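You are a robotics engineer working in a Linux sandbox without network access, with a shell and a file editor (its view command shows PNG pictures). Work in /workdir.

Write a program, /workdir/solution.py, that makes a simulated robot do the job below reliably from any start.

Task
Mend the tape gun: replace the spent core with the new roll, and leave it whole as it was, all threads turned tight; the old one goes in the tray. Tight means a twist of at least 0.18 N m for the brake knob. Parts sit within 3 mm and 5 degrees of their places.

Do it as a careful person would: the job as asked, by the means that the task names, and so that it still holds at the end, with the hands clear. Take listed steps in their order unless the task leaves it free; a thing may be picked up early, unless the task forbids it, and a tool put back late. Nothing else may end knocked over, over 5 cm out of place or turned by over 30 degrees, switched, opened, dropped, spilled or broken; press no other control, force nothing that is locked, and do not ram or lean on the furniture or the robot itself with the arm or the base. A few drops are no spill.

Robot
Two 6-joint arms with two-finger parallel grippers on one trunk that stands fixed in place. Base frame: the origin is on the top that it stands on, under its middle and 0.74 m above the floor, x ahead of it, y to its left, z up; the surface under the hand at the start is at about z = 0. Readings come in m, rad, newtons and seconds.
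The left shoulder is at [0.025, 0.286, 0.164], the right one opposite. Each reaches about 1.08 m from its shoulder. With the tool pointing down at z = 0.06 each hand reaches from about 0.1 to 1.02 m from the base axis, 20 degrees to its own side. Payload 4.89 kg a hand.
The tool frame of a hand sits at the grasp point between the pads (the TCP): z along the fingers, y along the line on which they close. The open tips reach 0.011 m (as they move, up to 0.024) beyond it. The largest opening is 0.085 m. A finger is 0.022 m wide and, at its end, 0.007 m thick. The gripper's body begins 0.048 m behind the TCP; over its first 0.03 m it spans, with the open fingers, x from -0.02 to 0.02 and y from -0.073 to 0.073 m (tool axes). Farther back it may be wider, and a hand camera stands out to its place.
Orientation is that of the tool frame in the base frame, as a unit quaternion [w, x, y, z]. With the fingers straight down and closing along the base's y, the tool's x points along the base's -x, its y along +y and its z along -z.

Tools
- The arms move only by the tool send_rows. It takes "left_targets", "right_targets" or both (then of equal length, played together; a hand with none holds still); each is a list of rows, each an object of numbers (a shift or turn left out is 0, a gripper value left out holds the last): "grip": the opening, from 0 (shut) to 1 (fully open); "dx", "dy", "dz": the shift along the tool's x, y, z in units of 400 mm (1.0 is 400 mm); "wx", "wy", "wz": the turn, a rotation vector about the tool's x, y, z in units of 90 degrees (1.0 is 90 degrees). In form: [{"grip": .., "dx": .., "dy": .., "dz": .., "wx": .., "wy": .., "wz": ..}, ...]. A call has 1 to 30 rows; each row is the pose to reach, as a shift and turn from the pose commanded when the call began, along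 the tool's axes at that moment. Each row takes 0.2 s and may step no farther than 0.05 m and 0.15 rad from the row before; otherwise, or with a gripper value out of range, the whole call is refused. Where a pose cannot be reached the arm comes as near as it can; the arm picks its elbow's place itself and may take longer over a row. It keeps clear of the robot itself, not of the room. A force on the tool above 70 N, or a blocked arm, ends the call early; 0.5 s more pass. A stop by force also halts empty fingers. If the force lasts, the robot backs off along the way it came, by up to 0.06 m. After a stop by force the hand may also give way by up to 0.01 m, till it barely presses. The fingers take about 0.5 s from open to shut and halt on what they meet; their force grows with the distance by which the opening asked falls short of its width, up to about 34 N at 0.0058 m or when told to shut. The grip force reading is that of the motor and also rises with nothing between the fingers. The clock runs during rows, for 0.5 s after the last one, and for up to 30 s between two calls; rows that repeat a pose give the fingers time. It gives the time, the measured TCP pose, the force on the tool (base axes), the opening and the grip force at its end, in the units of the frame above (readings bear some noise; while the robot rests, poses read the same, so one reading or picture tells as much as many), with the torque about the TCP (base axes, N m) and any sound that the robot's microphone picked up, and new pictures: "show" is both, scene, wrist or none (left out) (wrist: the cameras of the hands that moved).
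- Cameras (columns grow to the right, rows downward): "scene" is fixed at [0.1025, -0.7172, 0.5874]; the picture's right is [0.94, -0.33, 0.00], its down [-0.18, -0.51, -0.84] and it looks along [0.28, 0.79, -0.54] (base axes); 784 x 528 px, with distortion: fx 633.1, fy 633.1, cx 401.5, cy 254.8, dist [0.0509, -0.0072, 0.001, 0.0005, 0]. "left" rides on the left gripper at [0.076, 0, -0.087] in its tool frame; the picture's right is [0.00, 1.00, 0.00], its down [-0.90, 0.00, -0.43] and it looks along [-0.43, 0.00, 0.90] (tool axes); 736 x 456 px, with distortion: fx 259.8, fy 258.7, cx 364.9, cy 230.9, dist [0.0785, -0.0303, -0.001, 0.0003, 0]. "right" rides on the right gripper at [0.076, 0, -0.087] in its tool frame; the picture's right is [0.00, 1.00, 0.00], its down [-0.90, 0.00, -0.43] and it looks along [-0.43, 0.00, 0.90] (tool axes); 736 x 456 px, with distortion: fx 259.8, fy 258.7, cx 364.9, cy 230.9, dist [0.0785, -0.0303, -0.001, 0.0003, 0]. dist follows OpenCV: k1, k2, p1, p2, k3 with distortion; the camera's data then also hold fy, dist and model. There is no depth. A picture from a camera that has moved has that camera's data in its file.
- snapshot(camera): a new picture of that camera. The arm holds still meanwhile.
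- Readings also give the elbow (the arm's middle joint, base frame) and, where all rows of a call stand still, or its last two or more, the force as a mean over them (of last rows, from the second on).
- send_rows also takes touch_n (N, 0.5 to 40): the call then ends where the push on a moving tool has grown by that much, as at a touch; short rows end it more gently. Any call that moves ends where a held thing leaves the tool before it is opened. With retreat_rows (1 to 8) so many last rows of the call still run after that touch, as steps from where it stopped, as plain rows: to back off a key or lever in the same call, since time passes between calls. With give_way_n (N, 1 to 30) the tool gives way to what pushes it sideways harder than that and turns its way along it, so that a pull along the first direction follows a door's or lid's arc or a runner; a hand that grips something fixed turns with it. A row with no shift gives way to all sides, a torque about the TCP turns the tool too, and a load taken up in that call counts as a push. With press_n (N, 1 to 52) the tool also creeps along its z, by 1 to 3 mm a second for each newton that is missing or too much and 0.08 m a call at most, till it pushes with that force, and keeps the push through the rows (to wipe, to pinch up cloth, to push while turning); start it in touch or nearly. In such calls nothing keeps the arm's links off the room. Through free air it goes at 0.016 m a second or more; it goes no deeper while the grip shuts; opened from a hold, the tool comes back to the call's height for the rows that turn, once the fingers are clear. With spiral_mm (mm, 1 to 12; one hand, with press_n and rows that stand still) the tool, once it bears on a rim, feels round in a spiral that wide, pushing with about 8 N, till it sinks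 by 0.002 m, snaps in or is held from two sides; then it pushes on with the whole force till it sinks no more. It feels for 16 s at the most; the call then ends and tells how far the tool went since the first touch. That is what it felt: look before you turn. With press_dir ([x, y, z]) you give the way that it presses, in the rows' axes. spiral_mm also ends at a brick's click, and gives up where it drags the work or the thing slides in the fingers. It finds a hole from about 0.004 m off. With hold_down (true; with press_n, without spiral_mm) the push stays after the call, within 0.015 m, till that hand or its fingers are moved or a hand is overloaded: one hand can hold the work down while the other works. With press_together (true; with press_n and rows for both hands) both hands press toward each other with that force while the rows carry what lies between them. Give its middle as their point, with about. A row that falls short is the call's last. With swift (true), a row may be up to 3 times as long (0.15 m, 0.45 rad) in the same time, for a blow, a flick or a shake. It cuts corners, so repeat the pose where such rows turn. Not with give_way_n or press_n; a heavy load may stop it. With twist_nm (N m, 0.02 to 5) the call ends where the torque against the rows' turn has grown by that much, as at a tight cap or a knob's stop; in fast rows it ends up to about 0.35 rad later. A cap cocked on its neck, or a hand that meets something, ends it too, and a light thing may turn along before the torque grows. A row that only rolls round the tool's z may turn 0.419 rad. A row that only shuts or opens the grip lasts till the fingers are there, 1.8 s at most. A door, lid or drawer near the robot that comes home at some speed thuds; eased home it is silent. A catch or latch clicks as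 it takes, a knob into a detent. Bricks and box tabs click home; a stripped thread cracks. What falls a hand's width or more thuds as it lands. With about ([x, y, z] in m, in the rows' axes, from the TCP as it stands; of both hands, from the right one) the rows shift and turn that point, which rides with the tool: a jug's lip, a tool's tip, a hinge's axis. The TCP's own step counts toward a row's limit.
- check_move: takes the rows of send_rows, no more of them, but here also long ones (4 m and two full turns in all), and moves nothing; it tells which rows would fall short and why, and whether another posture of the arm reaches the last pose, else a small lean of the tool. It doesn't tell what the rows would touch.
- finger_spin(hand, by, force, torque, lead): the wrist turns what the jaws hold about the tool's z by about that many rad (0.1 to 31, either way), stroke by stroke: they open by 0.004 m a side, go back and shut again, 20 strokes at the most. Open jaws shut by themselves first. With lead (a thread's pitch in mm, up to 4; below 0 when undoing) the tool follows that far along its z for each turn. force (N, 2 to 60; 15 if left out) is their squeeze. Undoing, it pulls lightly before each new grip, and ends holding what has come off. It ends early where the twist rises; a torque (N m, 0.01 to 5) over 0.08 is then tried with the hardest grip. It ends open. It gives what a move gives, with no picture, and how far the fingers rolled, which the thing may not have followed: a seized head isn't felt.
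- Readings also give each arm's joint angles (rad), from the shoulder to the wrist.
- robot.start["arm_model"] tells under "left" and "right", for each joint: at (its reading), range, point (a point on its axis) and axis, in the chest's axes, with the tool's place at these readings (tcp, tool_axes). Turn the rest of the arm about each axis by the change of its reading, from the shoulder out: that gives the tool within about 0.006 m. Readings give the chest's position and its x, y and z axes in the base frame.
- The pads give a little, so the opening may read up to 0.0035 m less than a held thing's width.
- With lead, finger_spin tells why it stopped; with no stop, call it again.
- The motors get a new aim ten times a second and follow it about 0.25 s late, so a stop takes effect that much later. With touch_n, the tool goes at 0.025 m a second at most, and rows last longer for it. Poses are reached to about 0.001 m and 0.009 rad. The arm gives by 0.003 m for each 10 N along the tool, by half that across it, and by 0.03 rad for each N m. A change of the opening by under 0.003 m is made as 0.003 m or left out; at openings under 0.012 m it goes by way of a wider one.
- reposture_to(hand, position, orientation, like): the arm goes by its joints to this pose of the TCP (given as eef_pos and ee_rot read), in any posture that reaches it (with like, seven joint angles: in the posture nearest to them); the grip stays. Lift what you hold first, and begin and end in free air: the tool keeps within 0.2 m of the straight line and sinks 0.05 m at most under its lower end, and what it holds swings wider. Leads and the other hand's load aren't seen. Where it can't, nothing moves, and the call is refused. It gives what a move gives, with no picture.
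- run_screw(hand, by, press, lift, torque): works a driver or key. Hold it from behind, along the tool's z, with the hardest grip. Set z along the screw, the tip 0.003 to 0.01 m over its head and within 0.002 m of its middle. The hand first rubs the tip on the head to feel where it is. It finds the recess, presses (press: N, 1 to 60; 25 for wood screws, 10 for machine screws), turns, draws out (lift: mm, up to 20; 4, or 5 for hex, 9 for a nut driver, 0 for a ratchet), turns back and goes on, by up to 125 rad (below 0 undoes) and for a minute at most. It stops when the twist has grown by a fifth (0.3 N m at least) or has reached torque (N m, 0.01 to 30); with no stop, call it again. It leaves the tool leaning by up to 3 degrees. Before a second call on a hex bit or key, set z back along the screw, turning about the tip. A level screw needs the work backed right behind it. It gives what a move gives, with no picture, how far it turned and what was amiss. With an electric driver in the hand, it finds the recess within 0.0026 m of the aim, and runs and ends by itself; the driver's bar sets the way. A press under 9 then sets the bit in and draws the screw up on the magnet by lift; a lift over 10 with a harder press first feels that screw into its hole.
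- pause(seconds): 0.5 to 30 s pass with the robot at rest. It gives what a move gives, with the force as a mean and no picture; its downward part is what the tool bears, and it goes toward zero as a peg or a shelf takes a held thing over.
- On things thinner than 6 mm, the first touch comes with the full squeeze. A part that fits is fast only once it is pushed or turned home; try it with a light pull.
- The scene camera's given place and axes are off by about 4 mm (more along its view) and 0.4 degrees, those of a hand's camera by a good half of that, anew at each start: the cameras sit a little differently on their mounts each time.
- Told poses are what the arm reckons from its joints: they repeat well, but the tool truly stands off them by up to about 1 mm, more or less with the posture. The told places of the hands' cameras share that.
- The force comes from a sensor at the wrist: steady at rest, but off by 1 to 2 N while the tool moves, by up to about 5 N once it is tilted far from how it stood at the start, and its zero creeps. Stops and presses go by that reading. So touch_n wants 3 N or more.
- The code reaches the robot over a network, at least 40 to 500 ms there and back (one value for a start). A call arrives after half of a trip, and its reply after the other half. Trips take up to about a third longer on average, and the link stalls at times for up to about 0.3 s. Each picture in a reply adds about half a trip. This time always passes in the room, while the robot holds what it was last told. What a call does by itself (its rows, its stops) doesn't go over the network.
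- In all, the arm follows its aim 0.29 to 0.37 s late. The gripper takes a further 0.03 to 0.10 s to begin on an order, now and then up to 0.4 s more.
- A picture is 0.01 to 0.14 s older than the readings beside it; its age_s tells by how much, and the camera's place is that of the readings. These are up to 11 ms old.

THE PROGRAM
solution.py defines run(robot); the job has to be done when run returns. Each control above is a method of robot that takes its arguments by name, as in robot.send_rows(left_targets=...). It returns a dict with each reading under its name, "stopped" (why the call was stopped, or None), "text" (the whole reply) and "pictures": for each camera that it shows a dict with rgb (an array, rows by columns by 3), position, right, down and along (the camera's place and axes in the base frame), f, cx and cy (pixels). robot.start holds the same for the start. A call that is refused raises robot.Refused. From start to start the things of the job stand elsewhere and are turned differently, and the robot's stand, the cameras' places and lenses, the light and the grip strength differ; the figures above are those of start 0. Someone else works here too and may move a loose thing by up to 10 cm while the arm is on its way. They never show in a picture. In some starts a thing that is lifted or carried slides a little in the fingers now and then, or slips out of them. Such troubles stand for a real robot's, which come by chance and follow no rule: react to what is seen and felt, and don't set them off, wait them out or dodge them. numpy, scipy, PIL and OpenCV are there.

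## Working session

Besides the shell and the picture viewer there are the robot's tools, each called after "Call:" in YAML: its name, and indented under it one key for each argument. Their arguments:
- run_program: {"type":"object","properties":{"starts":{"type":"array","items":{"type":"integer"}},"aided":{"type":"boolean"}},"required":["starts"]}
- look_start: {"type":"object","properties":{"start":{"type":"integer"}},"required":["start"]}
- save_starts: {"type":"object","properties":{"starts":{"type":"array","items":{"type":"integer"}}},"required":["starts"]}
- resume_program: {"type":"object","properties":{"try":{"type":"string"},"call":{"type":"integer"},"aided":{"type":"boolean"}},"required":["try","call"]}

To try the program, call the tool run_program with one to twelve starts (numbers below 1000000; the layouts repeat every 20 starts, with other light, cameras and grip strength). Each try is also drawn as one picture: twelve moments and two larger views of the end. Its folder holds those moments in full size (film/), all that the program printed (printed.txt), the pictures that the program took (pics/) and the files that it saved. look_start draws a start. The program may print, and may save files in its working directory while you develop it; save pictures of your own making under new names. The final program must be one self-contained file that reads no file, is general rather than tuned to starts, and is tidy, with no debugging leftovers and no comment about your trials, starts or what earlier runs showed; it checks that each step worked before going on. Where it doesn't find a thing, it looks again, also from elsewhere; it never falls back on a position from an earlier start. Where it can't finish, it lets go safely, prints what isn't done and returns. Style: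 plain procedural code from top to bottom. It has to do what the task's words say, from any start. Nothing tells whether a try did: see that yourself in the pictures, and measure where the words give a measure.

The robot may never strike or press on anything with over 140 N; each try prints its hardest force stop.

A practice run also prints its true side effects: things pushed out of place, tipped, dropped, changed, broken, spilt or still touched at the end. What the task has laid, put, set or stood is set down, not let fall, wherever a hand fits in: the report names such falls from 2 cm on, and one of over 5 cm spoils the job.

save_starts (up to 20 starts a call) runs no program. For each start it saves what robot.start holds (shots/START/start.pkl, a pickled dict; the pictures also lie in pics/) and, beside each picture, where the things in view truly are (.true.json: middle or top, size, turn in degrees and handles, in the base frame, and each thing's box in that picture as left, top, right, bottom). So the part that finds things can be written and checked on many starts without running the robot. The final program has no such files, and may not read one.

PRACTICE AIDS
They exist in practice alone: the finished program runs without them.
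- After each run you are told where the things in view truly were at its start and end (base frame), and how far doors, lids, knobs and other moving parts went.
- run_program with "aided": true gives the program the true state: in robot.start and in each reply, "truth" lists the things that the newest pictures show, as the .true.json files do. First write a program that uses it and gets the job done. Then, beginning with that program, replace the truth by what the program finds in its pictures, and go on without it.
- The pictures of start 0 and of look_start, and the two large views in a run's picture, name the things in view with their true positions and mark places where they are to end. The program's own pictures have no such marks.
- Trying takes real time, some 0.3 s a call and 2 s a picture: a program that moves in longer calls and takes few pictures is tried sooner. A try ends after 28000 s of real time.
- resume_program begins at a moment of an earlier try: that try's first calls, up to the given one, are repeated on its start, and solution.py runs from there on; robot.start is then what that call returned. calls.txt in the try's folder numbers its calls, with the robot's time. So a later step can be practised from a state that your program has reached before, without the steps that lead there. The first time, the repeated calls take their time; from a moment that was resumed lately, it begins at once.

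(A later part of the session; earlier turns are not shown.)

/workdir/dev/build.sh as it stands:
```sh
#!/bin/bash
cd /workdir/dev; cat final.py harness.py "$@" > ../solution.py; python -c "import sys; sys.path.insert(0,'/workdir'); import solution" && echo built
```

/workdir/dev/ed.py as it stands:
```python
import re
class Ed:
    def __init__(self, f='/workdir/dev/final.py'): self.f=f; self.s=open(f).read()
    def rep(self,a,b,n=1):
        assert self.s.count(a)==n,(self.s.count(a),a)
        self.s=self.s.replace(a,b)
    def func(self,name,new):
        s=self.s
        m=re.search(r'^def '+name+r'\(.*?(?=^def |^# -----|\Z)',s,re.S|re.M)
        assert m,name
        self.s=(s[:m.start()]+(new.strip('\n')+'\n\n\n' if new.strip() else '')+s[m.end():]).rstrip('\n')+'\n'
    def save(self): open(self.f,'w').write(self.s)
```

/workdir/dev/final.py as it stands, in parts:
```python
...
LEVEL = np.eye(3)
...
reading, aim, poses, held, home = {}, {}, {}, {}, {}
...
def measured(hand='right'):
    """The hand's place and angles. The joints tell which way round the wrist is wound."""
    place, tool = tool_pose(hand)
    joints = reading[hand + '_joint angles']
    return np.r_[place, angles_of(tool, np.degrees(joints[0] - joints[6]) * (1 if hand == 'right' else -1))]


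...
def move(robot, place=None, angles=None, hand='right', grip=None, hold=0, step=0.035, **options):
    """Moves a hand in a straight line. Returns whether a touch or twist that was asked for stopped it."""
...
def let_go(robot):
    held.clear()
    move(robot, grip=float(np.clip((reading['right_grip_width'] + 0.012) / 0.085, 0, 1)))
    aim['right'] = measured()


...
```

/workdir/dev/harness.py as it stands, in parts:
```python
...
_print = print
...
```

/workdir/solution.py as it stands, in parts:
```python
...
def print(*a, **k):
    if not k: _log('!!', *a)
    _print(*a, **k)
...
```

```bash
cd /workdir; grep -H "heard" runs/04[23]_*/log.txt runs/039_*/log.txt runs/032_*/log.txt | sed -E 's/F\[.*\] w/w/' | cut -c1-220; grep -v -E "near\(\)" runs/043_start719/log.txt | sed -n '/start_knob/,/#281/p' | cut -c1-200
```

```text
runs/043_start719/log.txt:  . #268 481s r [408.8 -30.0 113.4] [-105.4 0.2 0.3] w28.8 {'press_n': 4, 'twist_nm': 0.12} heard: thud
 > start_knob()
  > lay_out(knob)
  . #244 436s l [243.8 101.8 220.7] [12.2 0.3 -0.2] F[-0.2 0.3 -0.7] T[-0.04 -0.01 0.04] w64.3  
  . #245 438s l [225.8 -22.3 120.4] [12.1 2.7 -12.0] F[0.4 -0.1 -0.2] T[0.01 0.08 0.02] w64.3  
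  . #246 442s l [245.1 -17.9 40.7] [12.1 2.5 -12.0] F[0.4 -0.7 0.2] T[0.12 0.08 0.05] w64.3 {'touch_n': 6} 
  . #247 444s l [245.3 -18.0 41.2] [12.2 2.6 -12.0] F[0.7 -0.7 -0.9] T[-0.04 -0.05 -0.13] w37.2  
  . #248 445s l [243.6 -17.1 41.2] [11.4 2.5 -12.1] F[1.2 -0.4 1.4] T[0.46 0.01 0.02] w37.2 {'touch_n': 10} 
  . #249 447s r [407.6 -30.1 135.1] [80.0 -0.2 0.0] F[-0.4 -0.4 -0.1] T[0.06 -0.06 0.01] w67.6  
  . #250 snap v043
  . #251 450s r [407.8 -30.3 135.1] [0.2 -0.1 -0.0] F[0.2 -0.4 0.4] T[0.07 0.02 -0.02] w67.9  
  . #252 snap v044
  = search() gun with knob [408.7 -30.4 0.0] h80.4 t0.0 q0.53  
  = search() gun with disc [408.7 -30.4 0.0] h80.4 t0.0 q0.62  
  = search() gun with core [403.2 -31.6 0.0] h77.6 t0.0 q0.19  
  = search() gun bare [408.7 -30.4 -0.0] h80.4 t0.0 q0.27  
  = stands_at(gun) True [408.7 -30.4 0.0] h80.4 t0.0 
  > pick(knob)
   = roomiest(knob) [442.9 -136.4 37.0] [80.4 -0.0 0.0] 0.0 
   . #254 455s r [443.6 -136.5 135.4] [80.3 -0.1 -0.4] F[-0.7 -0.2 0.5] T[0.03 -0.09 0.00] w46.8  
   . #255 456s r [443.4 -136.6 72.7] [80.8 -0.2 -0.1] F[0.1 -0.4 0.7] T[0.06 0.02 0.02] w46.8  
   . #256 snap v045
   . #257 458s r [443.5 -136.6 72.6] [80.8 -0.3 -0.2] F[0.0 -0.1 0.5] T[0.02 0.02 0.01] w46.8  
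   . #258 459s r [443.5 -136.2 71.6] [80.3 0.0 0.2] F[-0.1 0.1 0.6] T[-0.01 -0.01 0.02] w46.8  
   . #259 461s r [443.5 -136.3 71.6] [80.3 0.0 0.2] F[-0.2 0.2 0.8] T[-0.02 -0.01 0.01] w46.8  
   = load() -0.66 lift () 
   . #260 464s r [443.1 -136.0 37.2] [80.3 0.0 0.2] F[-0.2 0.3 -0.1] T[-0.05 -0.05 0.02] w46.8 {'touch_n': 5} 
   . #261 466s r [443.1 -135.9 37.3] [80.3 0.0 0.2] F[-0.3 0.1 0.4] T[-0.01 -0.06 0.02] w29.5  
  . #262 468s r [443.6 -136.1 133.0] [80.3 0.0 0.2] F[0.1 0.4 0.0] T[-0.04 0.01 -0.01] w29.5  
  . #263 472s r [409.1 -30.3 133.4] [182.6 0.1 0.1] F[0.1 -0.5 0.2] T[0.08 0.01 -0.02] w29.5  
  . #264 473s r [409.1 -30.4 125.2] [183.1 0.1 0.1] F[0.0 -0.5 0.2] T[0.07 0.00 0.01] w29.5  
  . #265 snap v046
  = search() knob [412.6 -30.5 110.4] h-176.9 t5.2 q0.69  
  = has_slid() False expected [409.1 -30.4 106.0] h102.7 t0.2 
  . #266 475s r [409.1 -30.4 125.3] [183.1 0.1 0.1] F[0.4 -0.3 0.4] T[0.04 0.06 0.02] w29.5  
  . #267 477s r [409.0 -30.7 118.7] [183.1 0.1 0.1] F[-0.2 -0.1 0.6] T[0.00 0.03 0.01] w29.5 {'touch_n': 4} stopped in row 1 (right hand): TOUCH; the commanded pose now lies on the row's line, as far 
  . #268 481s r [408.8 -30.0 113.4] [-105.4 0.2 0.3] F[-4.2 1.1 2.4] T[0.05 0.00 0.03] w28.8 {'press_n': 4, 'twist_nm': 0.12} heard: thud
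  . #269 483s r [408.6 -30.0 113.5] [-105.7 0.1 0.1] F[-0.1 0.0 0.3] T[0.02 -0.01 0.01] w40.8  
 > confirm(knob)
  . #270 484s r [409.2 -30.4 134.2] [-105.2 0.3 0.0] F[-0.3 -0.3 0.2] T[0.04 -0.06 -0.01] w40.8  
  . #271 489s r [409.2 -30.1 134.3] [0.6 0.1 0.2] F[0.3 0.0 0.0] T[0.01 0.04 -0.02] w68.8  
  . #272 snap v047
  . #273 491s r [409.3 -30.0 134.3] [80.8 -0.1 0.3] F[0.1 -0.1 0.3] T[0.00 0.02 -0.02] w68.8  
  . #274 snap v048
  = measure(knob) [408.9 -30.6 94.9] h174.1 t3.0 q0.80  
  = search() gun with knob [408.8 -29.1 0.0] h81.1 t0.0 q0.57  
  = search() gun with disc [408.5 -28.8 0.0] h81.4 t0.0 q0.58  
  = search() gun with core [419.9 -26.6 -0.0] h87.3 t0.0 q0.20  
  = search() gun bare [409.6 -27.8 0.0] h81.7 t0.0 q0.25  
  = stands_at(gun) True [408.5 -28.8 0.0] h81.4 t0.0 
 . #275 495s r [409.3 -30.3 134.2] [183.4 -0.5 -0.0] F[0.1 -0.6 0.7] T[0.08 0.02 -0.02] w42.8  
 . #276 496s r [409.3 -30.3 134.2] [183.4 -0.3 -0.0] F[-0.1 -0.5 0.6] T[0.08 -0.01 -0.02] w42.8  
 . #277 498s r [409.3 -30.3 134.2] [183.4 -0.3 -0.0] F[0.3 0.0 0.7] T[0.00 0.04 -0.02] w42.8  
 . #278 499s r [409.0 -31.2 134.2] [183.4 0.5 0.2] F[0.4 -0.1 0.0] T[0.04 0.06 -0.01] w42.8  
 . #279 501s r [409.0 -31.4 113.6] [183.4 0.2 0.2] F[-0.3 0.2 0.5] T[-0.03 -0.05 0.02] w42.8 {'touch_n': 8} 
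 . #280 502s r [408.8 -31.0 114.0] [183.2 0.4 0.4] F[-1.0 2.1 1.7] T[0.11 -0.01 -0.02] w28.8  
 . #281 506s r [408.7 -30.3 112.7] [-105.3 0.4 0.3] F[-3.2 2.7 2.9] T[-0.03 0.08 0.01] w28.8 {'press_n': 3, 'twist_nm': 0.12} 
```

```bash
cd /workdir; grep -n finger_spin runs/043_start1021/calls.txt runs/043_start704/calls.txt runs/043_start1037/calls.txt; cd dev
cat > /tmp/probe.py <<'EOF'


def _probe(robot):
    reading.update(robot.start)
    aim.update(left=measured('left'), right=measured('right'))
    move(robot, hold=3)
    zero = reading['right_wrist_torque'][2]
    move(robot, grip=0, hold=3)
    out = []
    for k in range(22):
        move(robot, angles=aim['right'][3:] + [1.5, 0, 0], hold=3)
        out.append(f"{1.5 * (k + 1):.1f}:{reading['right_wrist_torque'][2] - zero:.2f}")
    _print('loosening', ' '.join(out))
    let_go(robot)
_run = _probe
EOF
./build.sh /tmp/probe.py
```

```text
runs/043_start1021/calls.txt:332:332 540.1 s finger_spin
runs/043_start704/calls.txt:322:322 613.3 s finger_spin
runs/043_start1037/calls.txt:345:345 608.7 s finger_spin
built
```

Call:
resume_program:
  try: "043_start1021"
  call: 332

```text
start 1021: the program ran to its end; ended at 578 s after 25 calls; force stops 0; side effects: reload body is still touched; picture: runs/044_start1021/film.png
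truly, at the start (base frame, m): new roll middle [0.399, -0.337, 0.033], turned 24.0 degrees; keeper disc middle [0.407, 0.02, 0.071], turned 80.0 degrees; brake knob middle [0.407, 0.02, 0.087], turned 80.0 degrees; spent core middle [0.407, 0.02, 0.04], turned 80.0 degrees; reload scrap top [0.352, 0.29, 0.013], turned -90.0 degrees; leaflet middle [0.603, 0.0, 0.142], turned -90.0 degrees; tape gun kit board middle [0.432, 0.0, 0.005], turned -90.0 degrees; tray middle [0.352, 0.29, 0.024], turned -90.0 degrees
truly, at the end (base frame, m): new roll middle [0.407, 0.021, 0.04], turned 24.0 degrees; keeper disc middle [0.408, 0.021, 0.071], turned 82.0 degrees; brake knob middle [0.407, 0.022, 0.087], turned 113.0 degrees; spent core middle [0.353, 0.291, 0.037], turned 80.0 degrees; green tape gun middle [0.334, 0.071, 0.05], turned 81.0 degrees; tape gun kit board middle [0.432, 0.0, 0.005], turned -90.0 degrees; leaflet middle [0.603, 0.0, 0.142], turned -90.0 degrees; tray middle [0.352, 0.29, 0.024], turned -90.0 degrees
loosening 1.5:-0.02 3.0:-0.06 4.5:0.08 6.0:-0.13 7.5:-0.14 9.0:-0.14 10.5:-0.21 12.0:-0.27 13.5:-0.25 15.0:-0.21 16.5:-0.30 18.0:-0.13 19.5:-0.03 21.0:-0.21 22.5:-0.17 24.0:-0.27 25.5:0.06 27.0:-0.23 28.5:-0.23 30.0:-0.20 31.5:-0.06 33.0:-0.08
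```

Call:
resume_program:
  try: "043_start704"
  call: 322

```text
start 704: the program ran to its end; ended at 658 s after 25 calls; force stops 0; side effects: reload body is still touched; picture: runs/045_start704/film.png
truly, at the start (base frame, m): new roll middle [0.419, -0.304, 0.033], turned -142.0 degrees; keeper disc middle [0.407, 0.02, 0.071], turned 80.0 degrees; brake knob middle [0.407, 0.02, 0.087], turned 80.0 degrees; spent core middle [0.407, 0.02, 0.04], turned 80.0 degrees; reload scrap top [0.352, 0.29, 0.013], turned -90.0 degrees; leaflet middle [0.603, 0.0, 0.142], turned -90.0 degrees; tray middle [0.352, 0.29, 0.024], turned -90.0 degrees; green tape gun middle [0.335, 0.071, 0.05], turned 80.0 degrees; tape gun kit board middle [0.432, 0.0, 0.005], turned -90.0 degrees
truly, at the end (base frame, m): new roll middle [0.408, 0.02, 0.04], turned -142.0 degrees; keeper disc middle [0.408, 0.019, 0.071], turned 82.0 degrees; brake knob middle [0.408, 0.02, 0.087], turned -101.0 degrees; spent core middle [0.353, 0.289, 0.037], turned 81.0 degrees; reload scrap top [0.352, 0.29, 0.013], turned -90.0 degrees; green tape gun middle [0.334, 0.07, 0.05], turned 81.0 degrees; tape gun kit board middle [0.432, 0.0, 0.005], turned -90.0 degrees; leaflet middle [0.603, 0.0, 0.142], turned -90.0 degrees; tray middle [0.352, 0.29, 0.024], turned -90.0 degrees
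loosening 1.5:-0.31 3.0:-0.29 4.5:-0.28 6.0:-0.19 7.5:-0.24 9.0:-0.25 10.5:-0.15 12.0:-0.10 13.5:-0.10 15.0:-0.08 16.5:-0.18 18.0:-0.05 19.5:-0.18 21.0:0.01 22.5:-0.09 24.0:-0.10 25.5:-0.15 27.0:-0.14 28.5:0.03 30.0:-0.07 31.5:-0.10 33.0:-0.10
```

Call:
resume_program:
  try: "043_start1037"
  call: 345

```text
start 1037: the program ran to its end; ended at 648 s after 25 calls; force stops 0; side effects: reload body is still touched; picture: runs/046_start1037/film.png
truly, at the start (base frame, m): new roll middle [0.286, -0.321, 0.033], turned -41.0 degrees; keeper disc middle [0.407, 0.02, 0.071], turned 80.0 degrees; brake knob middle [0.407, 0.02, 0.087], turned 80.0 degrees; spent core middle [0.407, 0.02, 0.04], turned 80.0 degrees; reload scrap top [0.352, 0.29, 0.013], turned -90.0 degrees; leaflet middle [0.603, 0.0, 0.142], turned -90.0 degrees; tray middle [0.352, 0.29, 0.024], turned -90.0 degrees; tape gun kit board middle [0.432, 0.0, 0.005], turned -90.0 degrees; green tape gun middle [0.335, 0.071, 0.05], turned 80.0 degrees
truly, at the end (base frame, m): new roll middle [0.407, 0.022, 0.04], turned -46.0 degrees; keeper disc middle [0.407, 0.022, 0.071], turned 81.0 degrees; brake knob middle [0.407, 0.022, 0.087], turned 171.0 degrees; spent core middle [0.352, 0.291, 0.037], turned 80.0 degrees; reload scrap top [0.352, 0.29, 0.013], turned -90.0 degrees; green tape gun middle [0.335, 0.072, 0.05], turned 81.0 degrees; tape gun kit board middle [0.432, 0.0, 0.005], turned -90.0 degrees; leaflet middle [0.603, 0.0, 0.142], turned -90.0 degrees; tray middle [0.352, 0.29, 0.024], turned -90.0 degrees
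loosening 1.5:-0.04 3.0:-0.16 4.5:-0.23 6.0:-0.41 7.5:-0.33 9.0:-0.23 10.5:-0.43 12.0:-0.27 13.5:-0.35 15.0:-0.29 16.5:-0.21 18.0:-0.32 19.5:-0.35 21.0:-0.24 22.5:-0.34 24.0:-0.26 25.5:-0.21 27.0:-0.27 28.5:-0.25 30.0:-0.28 31.5:-0.19 33.0:-0.21
```

```bash
cd /workdir/dev; python - <<'EOF'
from ed import Ed
e=Ed()
e.rep("""    middle, turn = poses[part] = poses[part][0], LEVEL if mounted else poses[part][1]
""", """    if mounted:
        poses[part] = poses[part][0], LEVEL
    middle, turn = poses[part]
""")
e.save()
EOF
cp final.py ../solution.py; cp final.py final_v6.py; cd ..
python -c "import solution; print('imports')"; python -m pyflakes solution.py 2>&1 | head; awk 'length>120' solution.py | wc -l
grep -n -i -E "open\(|imwrite|imread|truth|pickle|json|trial|start [0-9]|debug|todo" solution.py
python - <<'EOF'
import ast,re
s=open('/workdir/solution.py').read(); t=ast.parse(s)
names=[n.name for n in t.body if isinstance(n,(ast.FunctionDef,ast.ClassDef))]+[x.id for n in t.body if isinstance(n,ast.Assign) for tg in n.targets for x in ast.walk(tg) if isinstance(x,ast.Name)]
print('unused:',[n for n in names if len(re.findall(r'\b'+n+r'\b',s))<2])
EOF
```

```text
imports
python3.13: No module named pyflakes
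0
235:    def misfit(trial):
236:        place, axes = changed(middle, turn, trial)
237:        error = trial[6:] if len(trial) > 6 else None
unused: []
```

Call:
run_program:
  starts: [2000,2001,2002,2003,2004,2005,2006,2007,2008,2009]

```text
start 2000: the program ran to its end; ended at 614 s after 363 calls; force stops 0; side effects: none; picture: runs/047_start2000/film.png
truly, at the start (base frame, m): new roll middle [0.256, -0.267, 0.033], turned 105.0 degrees; keeper disc middle [0.407, -0.03, 0.071], turned 80.0 degrees; brake knob middle [0.407, -0.03, 0.087], turned 80.0 degrees; spent core middle [0.407, -0.03, 0.04], turned 80.0 degrees; reload scrap top [0.352, 0.24, 0.013], turned -90.0 degrees; tray middle [0.352, 0.24, 0.024], turned -90.0 degrees; leaflet middle [0.603, -0.05, 0.142], turned -90.0 degrees
truly, at the end (base frame, m): new roll middle [0.407, -0.03, 0.04], turned 104.0 degrees; keeper disc middle [0.407, -0.031, 0.071], turned 80.0 degrees; brake knob middle [0.406, -0.03, 0.087], turned 146.0 degrees; spent core middle [0.353, 0.238, 0.037], turned 82.0 degrees; reload scrap top [0.352, 0.24, 0.013], turned -90.0 degrees; green tape gun middle [0.334, 0.021, 0.05], turned 81.0 degrees; tape gun kit board middle [0.432, -0.05, 0.005], turned -90.0 degrees; leaflet middle [0.603, -0.05, 0.142], turned -90.0 degrees; tray middle [0.352, 0.24, 0.024], turned -90.0 degrees
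Trying to put the new roll on: the roll hangs by the very fingertips.
The tape gun is reloaded.

start 2001: the program ran to its end; ended at 759 s after 470 calls; force stops 0; side effects: none; picture: runs/047_start2001/film.png
truly, at the start (base frame, m): new roll middle [0.399, -0.337, 0.033], turned 24.0 degrees; keeper disc middle [0.407, 0.02, 0.071], turned 80.0 degrees; brake knob middle [0.407, 0.02, 0.087], turned 80.0 degrees; spent core middle [0.407, 0.02, 0.04], turned 80.0 degrees; reload scrap top [0.352, 0.29, 0.013], turned -90.0 degrees; leaflet middle [0.603, 0.0, 0.142], turned -90.0 degrees; tray middle [0.352, 0.29, 0.024], turned -90.0 degrees; tape gun kit board middle [0.432, 0.0, 0.005], turned -90.0 degrees; green tape gun middle [0.335, 0.071, 0.05], turned 80.0 degrees
truly, at the end (base frame, m): new roll middle [0.408, 0.019, 0.039], turned 39.0 degrees; keeper disc middle [0.407, 0.02, 0.071], turned 80.0 degrees; brake knob middle [0.408, 0.02, 0.087], turned -167.0 degrees; spent core middle [0.352, 0.29, 0.037], turned 81.0 degrees; reload scrap top [0.352, 0.29, 0.013], turned -90.0 degrees; green tape gun middle [0.336, 0.071, 0.05], turned 80.0 degrees; tape gun kit board middle [0.432, 0.0, 0.005], turned -90.0 degrees; leaflet middle [0.603, 0.0, 0.142], turned -90.0 degrees; tray middle [0.352, 0.29, 0.024], turned -90.0 degrees
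Trying to put the new roll on: the roll slipped out of the fingers.
Trying to put the new roll on: the roll hangs by the very fingertips.
Trying to put the new roll on: the roll slipped out of the fingers.
Trying to put the new roll on: the roll is no longer where it was.
The tape gun is reloaded.

start 2002: the program ran to its end; ended at 623 s after 358 calls; force stops 0; side effects: none; picture: runs/047_start2002/film.png
truly, at the start (base frame, m): new roll middle [0.307, -0.195, 0.033], turned -44.0 degrees; keeper disc middle [0.407, 0.02, 0.071], turned 80.0 degrees; brake knob middle [0.407, 0.02, 0.087], turned 80.0 degrees; spent core middle [0.407, 0.02, 0.04], turned 80.0 degrees; reload scrap top [0.352, 0.29, 0.013], turned -90.0 degrees; leaflet middle [0.603, 0.0, 0.142], turned -90.0 degrees; tape gun kit board middle [0.432, 0.0, 0.005], turned -90.0 degrees; tray middle [0.352, 0.29, 0.024], turned -90.0 degrees; green tape gun middle [0.335, 0.071, 0.05], turned 80.0 degrees
truly, at the end (base frame, m): new roll middle [0.407, 0.02, 0.039], turned -45.0 degrees; keeper disc middle [0.407, 0.02, 0.071], turned 80.0 degrees; brake knob middle [0.407, 0.02, 0.087], turned -161.0 degrees; spent core middle [0.35, 0.29, 0.037], turned 81.0 degrees; reload scrap top [0.352, 0.29, 0.013], turned -90.0 degrees; green tape gun middle [0.335, 0.071, 0.05], turned 81.0 degrees; tape gun kit board middle [0.432, 0.0, 0.005], turned -90.0 degrees; leaflet middle [0.603, 0.0, 0.142], turned -90.0 degrees; tray middle [0.352, 0.29, 0.024], turned -90.0 degrees
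Trying to put the new roll on: the roll is no longer where it was.
The tape gun is reloaded.

start 2003: the program ran to its end; ended at 555 s after 339 calls; force stops 0; side effects: none; picture: runs/047_start2003/film.png
truly, at the start (base frame, m): new roll middle [0.283, -0.262, 0.033], turned -110.0 degrees; keeper disc middle [0.407, 0.02, 0.071], turned 80.0 degrees; brake knob middle [0.407, 0.02, 0.087], turned 80.0 degrees; spent core middle [0.407, 0.02, 0.04], turned 80.0 degrees; reload scrap top [0.352, 0.29, 0.013], turned -90.0 degrees; leaflet middle [0.603, 0.0, 0.142], turned -90.0 degrees; tray middle [0.352, 0.29, 0.024], turned -90.0 degrees; green tape gun middle [0.335, 0.071, 0.05], turned 80.0 degrees; tape gun kit board middle [0.432, 0.0, 0.005], turned -90.0 degrees
truly, at the end (base frame, m): new roll middle [0.407, 0.02, 0.039], turned -111.0 degrees; keeper disc middle [0.407, 0.02, 0.071], turned 80.0 degrees; brake knob middle [0.407, 0.02, 0.087], turned -117.0 degrees; spent core middle [0.352, 0.29, 0.037], turned 81.0 degrees; reload scrap top [0.352, 0.29, 0.013], turned -90.0 degrees; green tape gun middle [0.334, 0.071, 0.05], turned 80.0 degrees; tape gun kit board middle [0.432, 0.0, 0.005], turned -90.0 degrees; leaflet middle [0.603, 0.0, 0.142], turned -90.0 degrees; tray middle [0.352, 0.29, 0.024], turned -90.0 degrees
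The tape gun is reloaded.

start 2004: the program ran to its end; ended at 587 s after 336 calls; force stops 0; side effects: none; picture: runs/047_start2004/film.png
truly, at the start (base frame, m): new roll middle [0.419, -0.304, 0.033], turned -142.0 degrees; keeper disc middle [0.407, 0.02, 0.071], turned 80.0 degrees; brake knob middle [0.407, 0.02, 0.087], turned 80.0 degrees; spent core middle [0.407, 0.02, 0.04], turned 80.0 degrees; reload scrap top [0.352, 0.29, 0.013], turned -90.0 degrees; leaflet middle [0.603, 0.0, 0.142], turned -90.0 degrees; tape gun kit board middle [0.432, 0.0, 0.005], turned -90.0 degrees; tray middle [0.352, 0.29, 0.024], turned -90.0 degrees
truly, at the end (base frame, m): new roll middle [0.407, 0.019, 0.039], turned -143.0 degrees; keeper disc middle [0.407, 0.02, 0.071], turned 81.0 degrees; brake knob middle [0.407, 0.02, 0.087], turned -102.0 degrees; spent core middle [0.354, 0.29, 0.037], turned 82.0 degrees; reload scrap top [0.352, 0.29, 0.013], turned -90.0 degrees; green tape gun middle [0.335, 0.07, 0.05], turned 81.0 degrees; tape gun kit board middle [0.432, 0.0, 0.005], turned -90.0 degrees; leaflet middle [0.603, 0.0, 0.142], turned -90.0 degrees; tray middle [0.352, 0.29, 0.024], turned -90.0 degrees
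The tape gun is reloaded.

start 2005: the program ran to its end; ended at 576 s after 335 calls; force stops 0; side effects: none; picture: runs/047_start2005/film.png
truly, at the start (base frame, m): new roll middle [0.412, -0.159, 0.033], turned -145.0 degrees; keeper disc middle [0.407, 0.02, 0.071], turned 80.0 degrees; brake knob middle [0.407, 0.02, 0.087], turned 80.0 degrees; spent core middle [0.407, 0.02, 0.04], turned 80.0 degrees; reload scrap top [0.352, 0.29, 0.013], turned -90.0 degrees; leaflet middle [0.603, 0.0, 0.142], turned -90.0 degrees; tape gun kit board middle [0.432, 0.0, 0.005], turned -90.0 degrees; tray middle [0.352, 0.29, 0.024], turned -90.0 degrees; green tape gun middle [0.335, 0.071, 0.05], turned 80.0 degrees
truly, at the end (base frame, m): new roll middle [0.407, 0.02, 0.04], turned -146.0 degrees; keeper disc middle [0.407, 0.02, 0.071], turned 80.0 degrees; brake knob middle [0.407, 0.02, 0.087], turned 178.0 degrees; spent core middle [0.354, 0.29, 0.037], turned 81.0 degrees; reload scrap top [0.352, 0.29, 0.013], turned -90.0 degrees; green tape gun middle [0.334, 0.071, 0.05], turned 81.0 degrees; tape gun kit board middle [0.432, 0.0, 0.005], turned -90.0 degrees; leaflet middle [0.603, 0.0, 0.142], turned -90.0 degrees; tray middle [0.352, 0.29, 0.024], turned -90.0 degrees
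The tape gun is reloaded.

start 2006: the program ran to its end; ended at 625 s after 345 calls; force stops 0; side effects: none; picture: runs/047_start2006/film.png
truly, at the start (base frame, m): new roll middle [0.391, -0.269, 0.033], turned -81.0 degrees; keeper disc middle [0.407, 0.02, 0.071], turned 80.0 degrees; brake knob middle [0.407, 0.02, 0.087], turned 80.0 degrees; spent core middle [0.407, 0.02, 0.04], turned 80.0 degrees; reload scrap top [0.352, 0.29, 0.013], turned -90.0 degrees; leaflet middle [0.603, 0.0, 0.142], turned -90.0 degrees; tape gun kit board middle [0.432, 0.0, 0.005], turned -90.0 degrees; tray middle [0.352, 0.29, 0.024], turned -90.0 degrees
truly, at the end (base frame, m): new roll middle [0.406, 0.021, 0.039], turned -81.0 degrees; keeper disc middle [0.407, 0.021, 0.071], turned 81.0 degrees; brake knob middle [0.406, 0.021, 0.087], turned 63.0 degrees; spent core middle [0.353, 0.291, 0.037], turned 80.0 degrees; reload scrap top [0.352, 0.29, 0.013], turned -90.0 degrees; green tape gun middle [0.333, 0.071, 0.05], turned 81.0 degrees; tape gun kit board middle [0.432, 0.0, 0.005], turned -90.0 degrees; leaflet middle [0.603, 0.0, 0.142], turned -90.0 degrees; tray middle [0.352, 0.29, 0.024], turned -90.0 degrees
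The tape gun is reloaded.

start 2007: the program ran to its end; ended at 544 s after 338 calls; force stops 0; side effects: none; picture: runs/047_start2007/film.png
truly, at the start (base frame, m): new roll middle [0.247, -0.129, 0.033], turned -176.0 degrees; keeper disc middle [0.407, 0.02, 0.071], turned 80.0 degrees; brake knob middle [0.407, 0.02, 0.087], turned 80.0 degrees; spent core middle [0.407, 0.02, 0.04], turned 80.0 degrees; reload scrap top [0.352, 0.29, 0.013], turned -90.0 degrees; leaflet middle [0.603, 0.0, 0.142], turned -90.0 degrees; tape gun kit board middle [0.432, 0.0, 0.005], turned -90.0 degrees; tray middle [0.352, 0.29, 0.024], turned -90.0 degrees; green tape gun middle [0.335, 0.071, 0.05], turned 80.0 degrees
truly, at the end (base frame, m): new roll middle [0.407, 0.02, 0.039], turned 173.0 degrees; keeper disc middle [0.407, 0.02, 0.071], turned 81.0 degrees; brake knob middle [0.407, 0.02, 0.087], turned -108.0 degrees; spent core middle [0.351, 0.289, 0.037], turned 82.0 degrees; reload scrap top [0.352, 0.29, 0.013], turned -90.0 degrees; green tape gun middle [0.334, 0.071, 0.05], turned 81.0 degrees; tape gun kit board middle [0.432, 0.0, 0.005], turned -90.0 degrees; leaflet middle [0.603, 0.0, 0.142], turned -90.0 degrees; tray middle [0.352, 0.29, 0.024], turned -90.0 degrees
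The tape gun is reloaded.

start 2008: the program ran to its end; ended at 544 s after 338 calls; force stops 0; side effects: none; picture: runs/047_start2008/film.png
truly, at the start (base frame, m): new roll middle [0.251, -0.235, 0.033], turned -22.0 degrees; keeper disc middle [0.407, -0.03, 0.071], turned 80.0 degrees; brake knob middle [0.407, -0.03, 0.087], turned 80.0 degrees; spent core middle [0.407, -0.03, 0.04], turned 80.0 degrees; reload scrap top [0.352, 0.24, 0.013], turned -90.0 degrees; leaflet middle [0.603, -0.05, 0.142], turned -90.0 degrees; tray middle [0.352, 0.24, 0.024], turned -90.0 degrees; tape gun kit board middle [0.432, -0.05, 0.005], turned -90.0 degrees; green tape gun middle [0.335, 0.021, 0.05], turned 80.0 degrees
truly, at the end (base frame, m): new roll middle [0.407, -0.03, 0.04], turned -22.0 degrees; keeper disc middle [0.407, -0.03, 0.071], turned 81.0 degrees; brake knob middle [0.406, -0.03, 0.087], turned 163.0 degrees; spent core middle [0.352, 0.239, 0.037], turned 81.0 degrees; reload scrap top [0.352, 0.24, 0.013], turned -90.0 degrees; green tape gun middle [0.334, 0.021, 0.05], turned 80.0 degrees; tape gun kit board middle [0.432, -0.05, 0.005], turned -90.0 degrees; leaflet middle [0.603, -0.05, 0.142], turned -90.0 degrees; tray middle [0.352, 0.24, 0.024], turned -90.0 degrees
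The tape gun is reloaded.

start 2009: the program ran to its end; ended at 524 s after 334 calls; force stops 0; side effects: none; picture: runs/047_start2009/film.png
truly, at the start (base frame, m): new roll middle [0.259, -0.257, 0.033], turned -22.0 degrees; keeper disc middle [0.407, -0.08, 0.071], turned 80.0 degrees; brake knob middle [0.407, -0.08, 0.087], turned 80.0 degrees; spent core middle [0.407, -0.08, 0.04], turned 80.0 degrees; reload scrap top [0.352, 0.19, 0.013], turned -90.0 degrees; leaflet middle [0.603, -0.1, 0.142], turned -90.0 degrees; tray middle [0.352, 0.19, 0.024], turned -90.0 degrees; tape gun kit board middle [0.432, -0.1, 0.005], turned -90.0 degrees; green tape gun middle [0.335, -0.029, 0.05], turned 80.0 degrees
truly, at the end (base frame, m): new roll middle [0.407, -0.08, 0.04], turned -21.0 degrees; keeper disc middle [0.406, -0.08, 0.071], turned 81.0 degrees; brake knob middle [0.407, -0.08, 0.087], turned -92.0 degrees; spent core middle [0.351, 0.189, 0.037], turned 81.0 degrees; reload scrap top [0.352, 0.19, 0.013], turned -90.0 degrees; green tape gun middle [0.334, -0.03, 0.05], turned 81.0 degrees; tape gun kit board middle [0.432, -0.1, 0.005], turned -90.0 degrees; leaflet middle [0.603, -0.1, 0.142], turned -90.0 degrees; tray middle [0.352, 0.19, 0.024], turned -90.0 degrees
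The tape gun is reloaded.
```

View /workdir/runs/047_start2001/film.png

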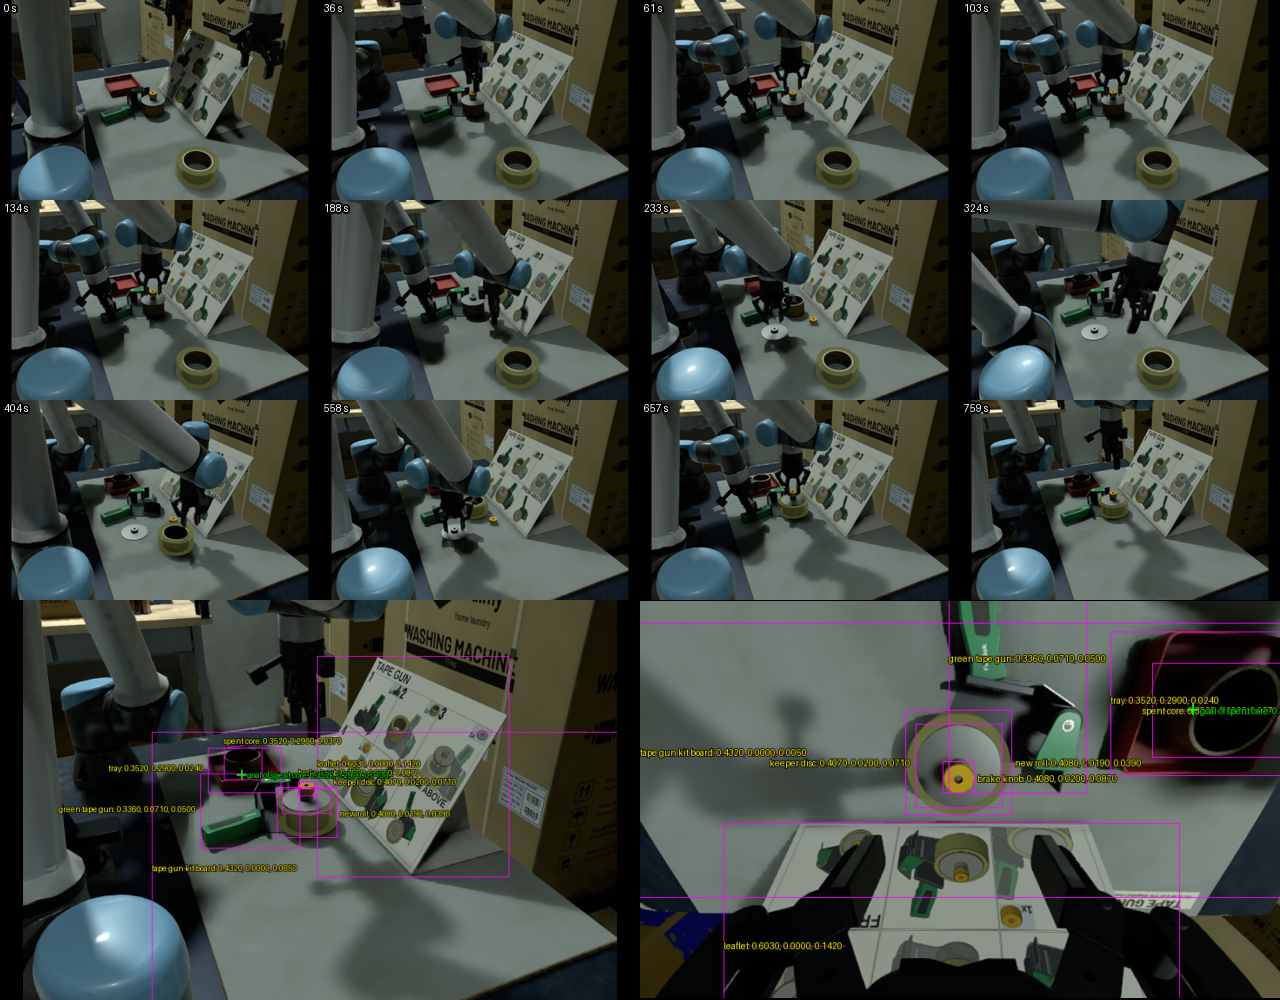

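Call:
run_program:
  starts: [2010,2011,2012,2013,2014,2015,2016,2017,2018,2019]

```text
start 2010: the program ran to its end; ended at 660 s after 336 calls; force stops 0; side effects: none; picture: runs/048_start2010/film.png
truly, at the start (base frame, m): new roll middle [0.407, -0.3, 0.033], turned 121.0 degrees; keeper disc middle [0.407, 0.02, 0.071], turned 80.0 degrees; brake knob middle [0.407, 0.02, 0.087], turned 80.0 degrees; spent core middle [0.407, 0.02, 0.04], turned 80.0 degrees; reload scrap top [0.352, 0.29, 0.013], turned -90.0 degrees; leaflet middle [0.603, 0.0, 0.142], turned -90.0 degrees; tape gun kit board middle [0.432, 0.0, 0.005], turned -90.0 degrees; tray middle [0.352, 0.29, 0.024], turned -90.0 degrees; green tape gun middle [0.335, 0.071, 0.05], turned 80.0 degrees
truly, at the end (base frame, m): new roll middle [0.407, 0.021, 0.04], turned 120.0 degrees; keeper disc middle [0.407, 0.021, 0.071], turned 81.0 degrees; brake knob middle [0.407, 0.021, 0.087], turned -128.0 degrees; spent core middle [0.354, 0.289, 0.037], turned 80.0 degrees; reload scrap top [0.352, 0.29, 0.013], turned -90.0 degrees; green tape gun middle [0.334, 0.071, 0.05], turned 81.0 degrees; tape gun kit board middle [0.432, 0.0, 0.005], turned -90.0 degrees; leaflet middle [0.603, 0.0, 0.142], turned -90.0 degrees; tray middle [0.352, 0.29, 0.024], turned -90.0 degrees
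The tape gun is reloaded.

start 2011: the program ran to its end; ended at 592 s after 359 calls; force stops 0; side effects: none; picture: runs/048_start2011/film.png
truly, at the start (base frame, m): new roll middle [0.289, -0.224, 0.033], turned -19.0 degrees; keeper disc middle [0.407, 0.02, 0.071], turned 80.0 degrees; brake knob middle [0.407, 0.02, 0.087], turned 80.0 degrees; spent core middle [0.407, 0.02, 0.04], turned 80.0 degrees; reload scrap top [0.352, 0.29, 0.013], turned -90.0 degrees; leaflet middle [0.603, 0.0, 0.142], turned -90.0 degrees; tape gun kit board middle [0.432, 0.0, 0.005], turned -90.0 degrees; tray middle [0.352, 0.29, 0.024], turned -90.0 degrees; green tape gun middle [0.335, 0.071, 0.05], turned 80.0 degrees
truly, at the end (base frame, m): new roll middle [0.407, 0.019, 0.039], turned -29.0 degrees; keeper disc middle [0.407, 0.019, 0.071], turned 81.0 degrees; brake knob middle [0.407, 0.019, 0.087], turned -142.0 degrees; spent core middle [0.352, 0.289, 0.037], turned 82.0 degrees; reload scrap top [0.352, 0.29, 0.013], turned -90.0 degrees; green tape gun middle [0.335, 0.07, 0.05], turned 80.0 degrees; tape gun kit board middle [0.432, 0.0, 0.005], turned -90.0 degrees; leaflet middle [0.603, 0.0, 0.142], turned -90.0 degrees; tray middle [0.352, 0.29, 0.024], turned -90.0 degrees
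Trying to put the new roll on: the roll is no longer where it was.
The tape gun is reloaded.

start 2012: the program ran to its end; ended at 652 s after 368 calls; force stops 0; side effects: none; picture: runs/048_start2012/film.png
truly, at the start (base frame, m): new roll middle [0.263, -0.048, 0.033], turned -108.0 degrees; keeper disc middle [0.407, 0.12, 0.071], turned 80.0 degrees; brake knob middle [0.407, 0.12, 0.087], turned 80.0 degrees; spent core middle [0.407, 0.12, 0.04], turned 80.0 degrees; reload scrap top [0.352, 0.39, 0.013], turned -90.0 degrees; leaflet middle [0.603, 0.1, 0.142], turned -90.0 degrees; green tape gun middle [0.335, 0.172, 0.05], turned 80.0 degrees; tape gun kit board middle [0.432, 0.1, 0.005], turned -90.0 degrees; tray middle [0.352, 0.39, 0.024], turned -90.0 degrees
truly, at the end (base frame, m): new roll middle [0.407, 0.121, 0.039], turned -110.0 degrees; keeper disc middle [0.407, 0.121, 0.071], turned -90.0 degrees; brake knob middle [0.406, 0.121, 0.087], turned 179.0 degrees; spent core middle [0.352, 0.39, 0.037], turned 81.0 degrees; reload scrap top [0.352, 0.39, 0.013], turned -90.0 degrees; green tape gun middle [0.334, 0.172, 0.05], turned 81.0 degrees; tape gun kit board middle [0.432, 0.1, 0.005], turned -90.0 degrees; leaflet middle [0.603, 0.1, 0.142], turned -90.0 degrees; tray middle [0.352, 0.39, 0.024], turned -90.0 degrees
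Trying to take the disc off: the disc slipped out of the fingers.
The tape gun is reloaded.

start 2013: the program ran to its end; ended at 601 s after 340 calls; force stops 0; side effects: none; picture: runs/048_start2013/film.png
truly, at the start (base frame, m): new roll middle [0.369, -0.239, 0.033], turned 74.0 degrees; keeper disc middle [0.407, -0.08, 0.071], turned 80.0 degrees; brake knob middle [0.407, -0.08, 0.087], turned 80.0 degrees; spent core middle [0.407, -0.08, 0.04], turned 80.0 degrees; reload scrap top [0.352, 0.19, 0.013], turned -90.0 degrees; leaflet middle [0.603, -0.1, 0.142], turned -90.0 degrees; tray middle [0.352, 0.19, 0.024], turned -90.0 degrees; green tape gun middle [0.335, -0.029, 0.05], turned 80.0 degrees
truly, at the end (base frame, m): new roll middle [0.408, -0.078, 0.039], turned 73.0 degrees; keeper disc middle [0.407, -0.079, 0.071], turned 81.0 degrees; brake knob middle [0.407, -0.078, 0.087], turned 58.0 degrees; spent core middle [0.352, 0.19, 0.037], turned 80.0 degrees; reload scrap top [0.352, 0.19, 0.013], turned -90.0 degrees; green tape gun middle [0.334, -0.028, 0.05], turned 81.0 degrees; tape gun kit board middle [0.432, -0.1, 0.005], turned -90.0 degrees; leaflet middle [0.603, -0.1, 0.142], turned -90.0 degrees; tray middle [0.352, 0.19, 0.024], turned -90.0 degrees
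The tape gun is reloaded.

start 2014: the program ran to its end; ended at 645 s after 331 calls; force stops 0; side effects: none; picture: runs/048_start2014/film.png
truly, at the start (base frame, m): new roll middle [0.301, -0.187, 0.033], turned -44.0 degrees; keeper disc middle [0.407, -0.03, 0.071], turned 80.0 degrees; brake knob middle [0.407, -0.03, 0.087], turned 80.0 degrees; spent core middle [0.407, -0.03, 0.04], turned 80.0 degrees; reload scrap top [0.352, 0.24, 0.013], turned -90.0 degrees; leaflet middle [0.603, -0.05, 0.142], turned -90.0 degrees; tray middle [0.352, 0.24, 0.024], turned -90.0 degrees; green tape gun middle [0.335, 0.021, 0.05], turned 80.0 degrees; tape gun kit board middle [0.432, -0.05, 0.005], turned -90.0 degrees
truly, at the end (base frame, m): new roll middle [0.407, -0.03, 0.039], turned -42.0 degrees; keeper disc middle [0.407, -0.031, 0.071], turned 85.0 degrees; brake knob middle [0.407, -0.03, 0.087], turned -152.0 degrees; spent core middle [0.352, 0.239, 0.037], turned 82.0 degrees; reload scrap top [0.352, 0.24, 0.013], turned -90.0 degrees; green tape gun middle [0.334, 0.021, 0.05], turned 81.0 degrees; tape gun kit board middle [0.432, -0.05, 0.005], turned -90.0 degrees; leaflet middle [0.603, -0.05, 0.142], turned -90.0 degrees; tray middle [0.352, 0.24, 0.024], turned -90.0 degrees
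The tape gun is reloaded.

start 2015: the program ran to its end; ended at 558 s after 336 calls; force stops 0; side effects: none; picture: runs/048_start2015/film.png
truly, at the start (base frame, m): new roll middle [0.286, -0.076, 0.033], turned -51.0 degrees; keeper disc middle [0.407, 0.07, 0.071], turned 80.0 degrees; brake knob middle [0.407, 0.07, 0.087], turned 80.0 degrees; spent core middle [0.407, 0.07, 0.04], turned 80.0 degrees; reload scrap top [0.352, 0.34, 0.013], turned -90.0 degrees; leaflet middle [0.603, 0.05, 0.142], turned -90.0 degrees; tray middle [0.352, 0.34, 0.024], turned -90.0 degrees; tape gun kit board middle [0.432, 0.05, 0.005], turned -90.0 degrees; green tape gun middle [0.335, 0.121, 0.05], turned 80.0 degrees
truly, at the end (base frame, m): new roll middle [0.407, 0.07, 0.04], turned -53.0 degrees; keeper disc middle [0.407, 0.071, 0.071], turned 80.0 degrees; brake knob middle [0.407, 0.07, 0.087], turned 160.0 degrees; spent core middle [0.35, 0.339, 0.037], turned 81.0 degrees; reload scrap top [0.352, 0.34, 0.013], turned -90.0 degrees; green tape gun middle [0.334, 0.121, 0.05], turned 80.0 degrees; tape gun kit board middle [0.432, 0.05, 0.005], turned -90.0 degrees; leaflet middle [0.603, 0.05, 0.142], turned -90.0 degrees; tray middle [0.352, 0.34, 0.024], turned -90.0 degrees
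The tape gun is reloaded.

start 2016: the program ran to its end; ended at 740 s after 400 calls; force stops 0; side effects: none; picture: runs/048_start2016/film.png
truly, at the start (base frame, m): new roll middle [0.39, -0.146, 0.033], turned -64.0 degrees; keeper disc middle [0.407, 0.12, 0.071], turned 80.0 degrees; brake knob middle [0.407, 0.12, 0.087], turned 80.0 degrees; spent core middle [0.407, 0.12, 0.04], turned 80.0 degrees; reload scrap top [0.352, 0.39, 0.013], turned -90.0 degrees; leaflet middle [0.603, 0.1, 0.142], turned -90.0 degrees; tray middle [0.352, 0.39, 0.024], turned -90.0 degrees; tape gun kit board middle [0.432, 0.1, 0.005], turned -90.0 degrees; green tape gun middle [0.335, 0.172, 0.05], turned 80.0 degrees
truly, at the end (base frame, m): new roll middle [0.407, 0.12, 0.04], turned -63.0 degrees; keeper disc middle [0.407, 0.121, 0.071], turned 81.0 degrees; brake knob middle [0.407, 0.121, 0.087], turned -86.0 degrees; spent core middle [0.351, 0.389, 0.037], turned 82.0 degrees; reload scrap top [0.352, 0.39, 0.013], turned -90.0 degrees; green tape gun middle [0.335, 0.172, 0.05], turned 80.0 degrees; tape gun kit board middle [0.432, 0.1, 0.005], turned -90.0 degrees; leaflet middle [0.603, 0.1, 0.142], turned -90.0 degrees; tray middle [0.352, 0.39, 0.024], turned -90.0 degrees
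Trying to put the new roll on: the roll slipped out of the fingers.
Trying to put the new roll on: the roll is no longer where it was.
The tape gun is reloaded.

start 2017: the program ran to its end; ended at 591 s after 329 calls; force stops 0; side effects: none; picture: runs/048_start2017/film.png
truly, at the start (base frame, m): new roll middle [0.286, -0.321, 0.033], turned -41.0 degrees; keeper disc middle [0.407, 0.02, 0.071], turned 80.0 degrees; brake knob middle [0.407, 0.02, 0.087], turned 80.0 degrees; spent core middle [0.407, 0.02, 0.04], turned 80.0 degrees; reload scrap top [0.352, 0.29, 0.013], turned -90.0 degrees; leaflet middle [0.603, 0.0, 0.142], turned -90.0 degrees; tape gun kit board middle [0.432, 0.0, 0.005], turned -90.0 degrees; green tape gun middle [0.335, 0.071, 0.05], turned 80.0 degrees; tray middle [0.352, 0.29, 0.024], turned -90.0 degrees
truly, at the end (base frame, m): new roll middle [0.407, 0.02, 0.04], turned -42.0 degrees; keeper disc middle [0.407, 0.02, 0.071], turned 80.0 degrees; brake knob middle [0.407, 0.02, 0.087], turned 178.0 degrees; spent core middle [0.352, 0.289, 0.037], turned 81.0 degrees; reload scrap top [0.352, 0.29, 0.013], turned -90.0 degrees; green tape gun middle [0.334, 0.071, 0.05], turned 81.0 degrees; tape gun kit board middle [0.432, 0.0, 0.005], turned -90.0 degrees; leaflet middle [0.603, 0.0, 0.142], turned -90.0 degrees; tray middle [0.352, 0.29, 0.024], turned -90.0 degrees
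The tape gun is reloaded.

start 2018: the program ran to its end; ended at 558 s after 327 calls; force stops 0; side effects: none; picture: runs/048_start2018/film.png
truly, at the start (base frame, m): new roll middle [0.372, -0.28, 0.033], turned -40.0 degrees; keeper disc middle [0.407, -0.08, 0.071], turned 80.0 degrees; brake knob middle [0.407, -0.08, 0.087], turned 80.0 degrees; spent core middle [0.407, -0.08, 0.04], turned 80.0 degrees; reload scrap top [0.352, 0.19, 0.013], turned -90.0 degrees; leaflet middle [0.603, -0.1, 0.142], turned -90.0 degrees; tray middle [0.352, 0.19, 0.024], turned -90.0 degrees; tape gun kit board middle [0.432, -0.1, 0.005], turned -90.0 degrees; green tape gun middle [0.335, -0.029, 0.05], turned 80.0 degrees
truly, at the end (base frame, m): new roll middle [0.407, -0.081, 0.039], turned -38.0 degrees; keeper disc middle [0.407, -0.081, 0.071], turned 81.0 degrees; brake knob middle [0.407, -0.081, 0.087], turned -144.0 degrees; spent core middle [0.354, 0.19, 0.037], turned 81.0 degrees; reload scrap top [0.352, 0.19, 0.013], turned -90.0 degrees; green tape gun middle [0.335, -0.03, 0.05], turned 81.0 degrees; tape gun kit board middle [0.432, -0.1, 0.005], turned -90.0 degrees; leaflet middle [0.603, -0.1, 0.142], turned -90.0 degrees; tray middle [0.352, 0.19, 0.024], turned -90.0 degrees
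The tape gun is reloaded.

start 2019: the program ran to its end; ended at 657 s after 333 calls; force stops 0; side effects: none; picture: runs/048_start2019/film.png
truly, at the start (base frame, m): new roll middle [0.27, -0.325, 0.033], turned -11.0 degrees; keeper disc middle [0.407, -0.03, 0.071], turned 80.0 degrees; brake knob middle [0.407, -0.03, 0.087], turned 80.0 degrees; spent core middle [0.407, -0.03, 0.04], turned 80.0 degrees; reload scrap top [0.352, 0.24, 0.013], turned -90.0 degrees; leaflet middle [0.603, -0.05, 0.142], turned -90.0 degrees; tape gun kit board middle [0.432, -0.05, 0.005], turned -90.0 degrees; tray middle [0.352, 0.24, 0.024], turned -90.0 degrees; green tape gun middle [0.335, 0.021, 0.05], turned 80.0 degrees
truly, at the end (base frame, m): new roll middle [0.407, -0.031, 0.039], turned -11.0 degrees; keeper disc middle [0.407, -0.031, 0.071], turned 81.0 degrees; brake knob middle [0.407, -0.03, 0.087], turned -142.0 degrees; spent core middle [0.351, 0.239, 0.037], turned 82.0 degrees; reload scrap top [0.352, 0.24, 0.013], turned -90.0 degrees; green tape gun middle [0.334, 0.021, 0.05], turned 81.0 degrees; tape gun kit board middle [0.432, -0.05, 0.005], turned -90.0 degrees; leaflet middle [0.603, -0.05, 0.142], turned -90.0 degrees; tray middle [0.352, 0.24, 0.024], turned -90.0 degrees
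The tape gun is reloaded.
```

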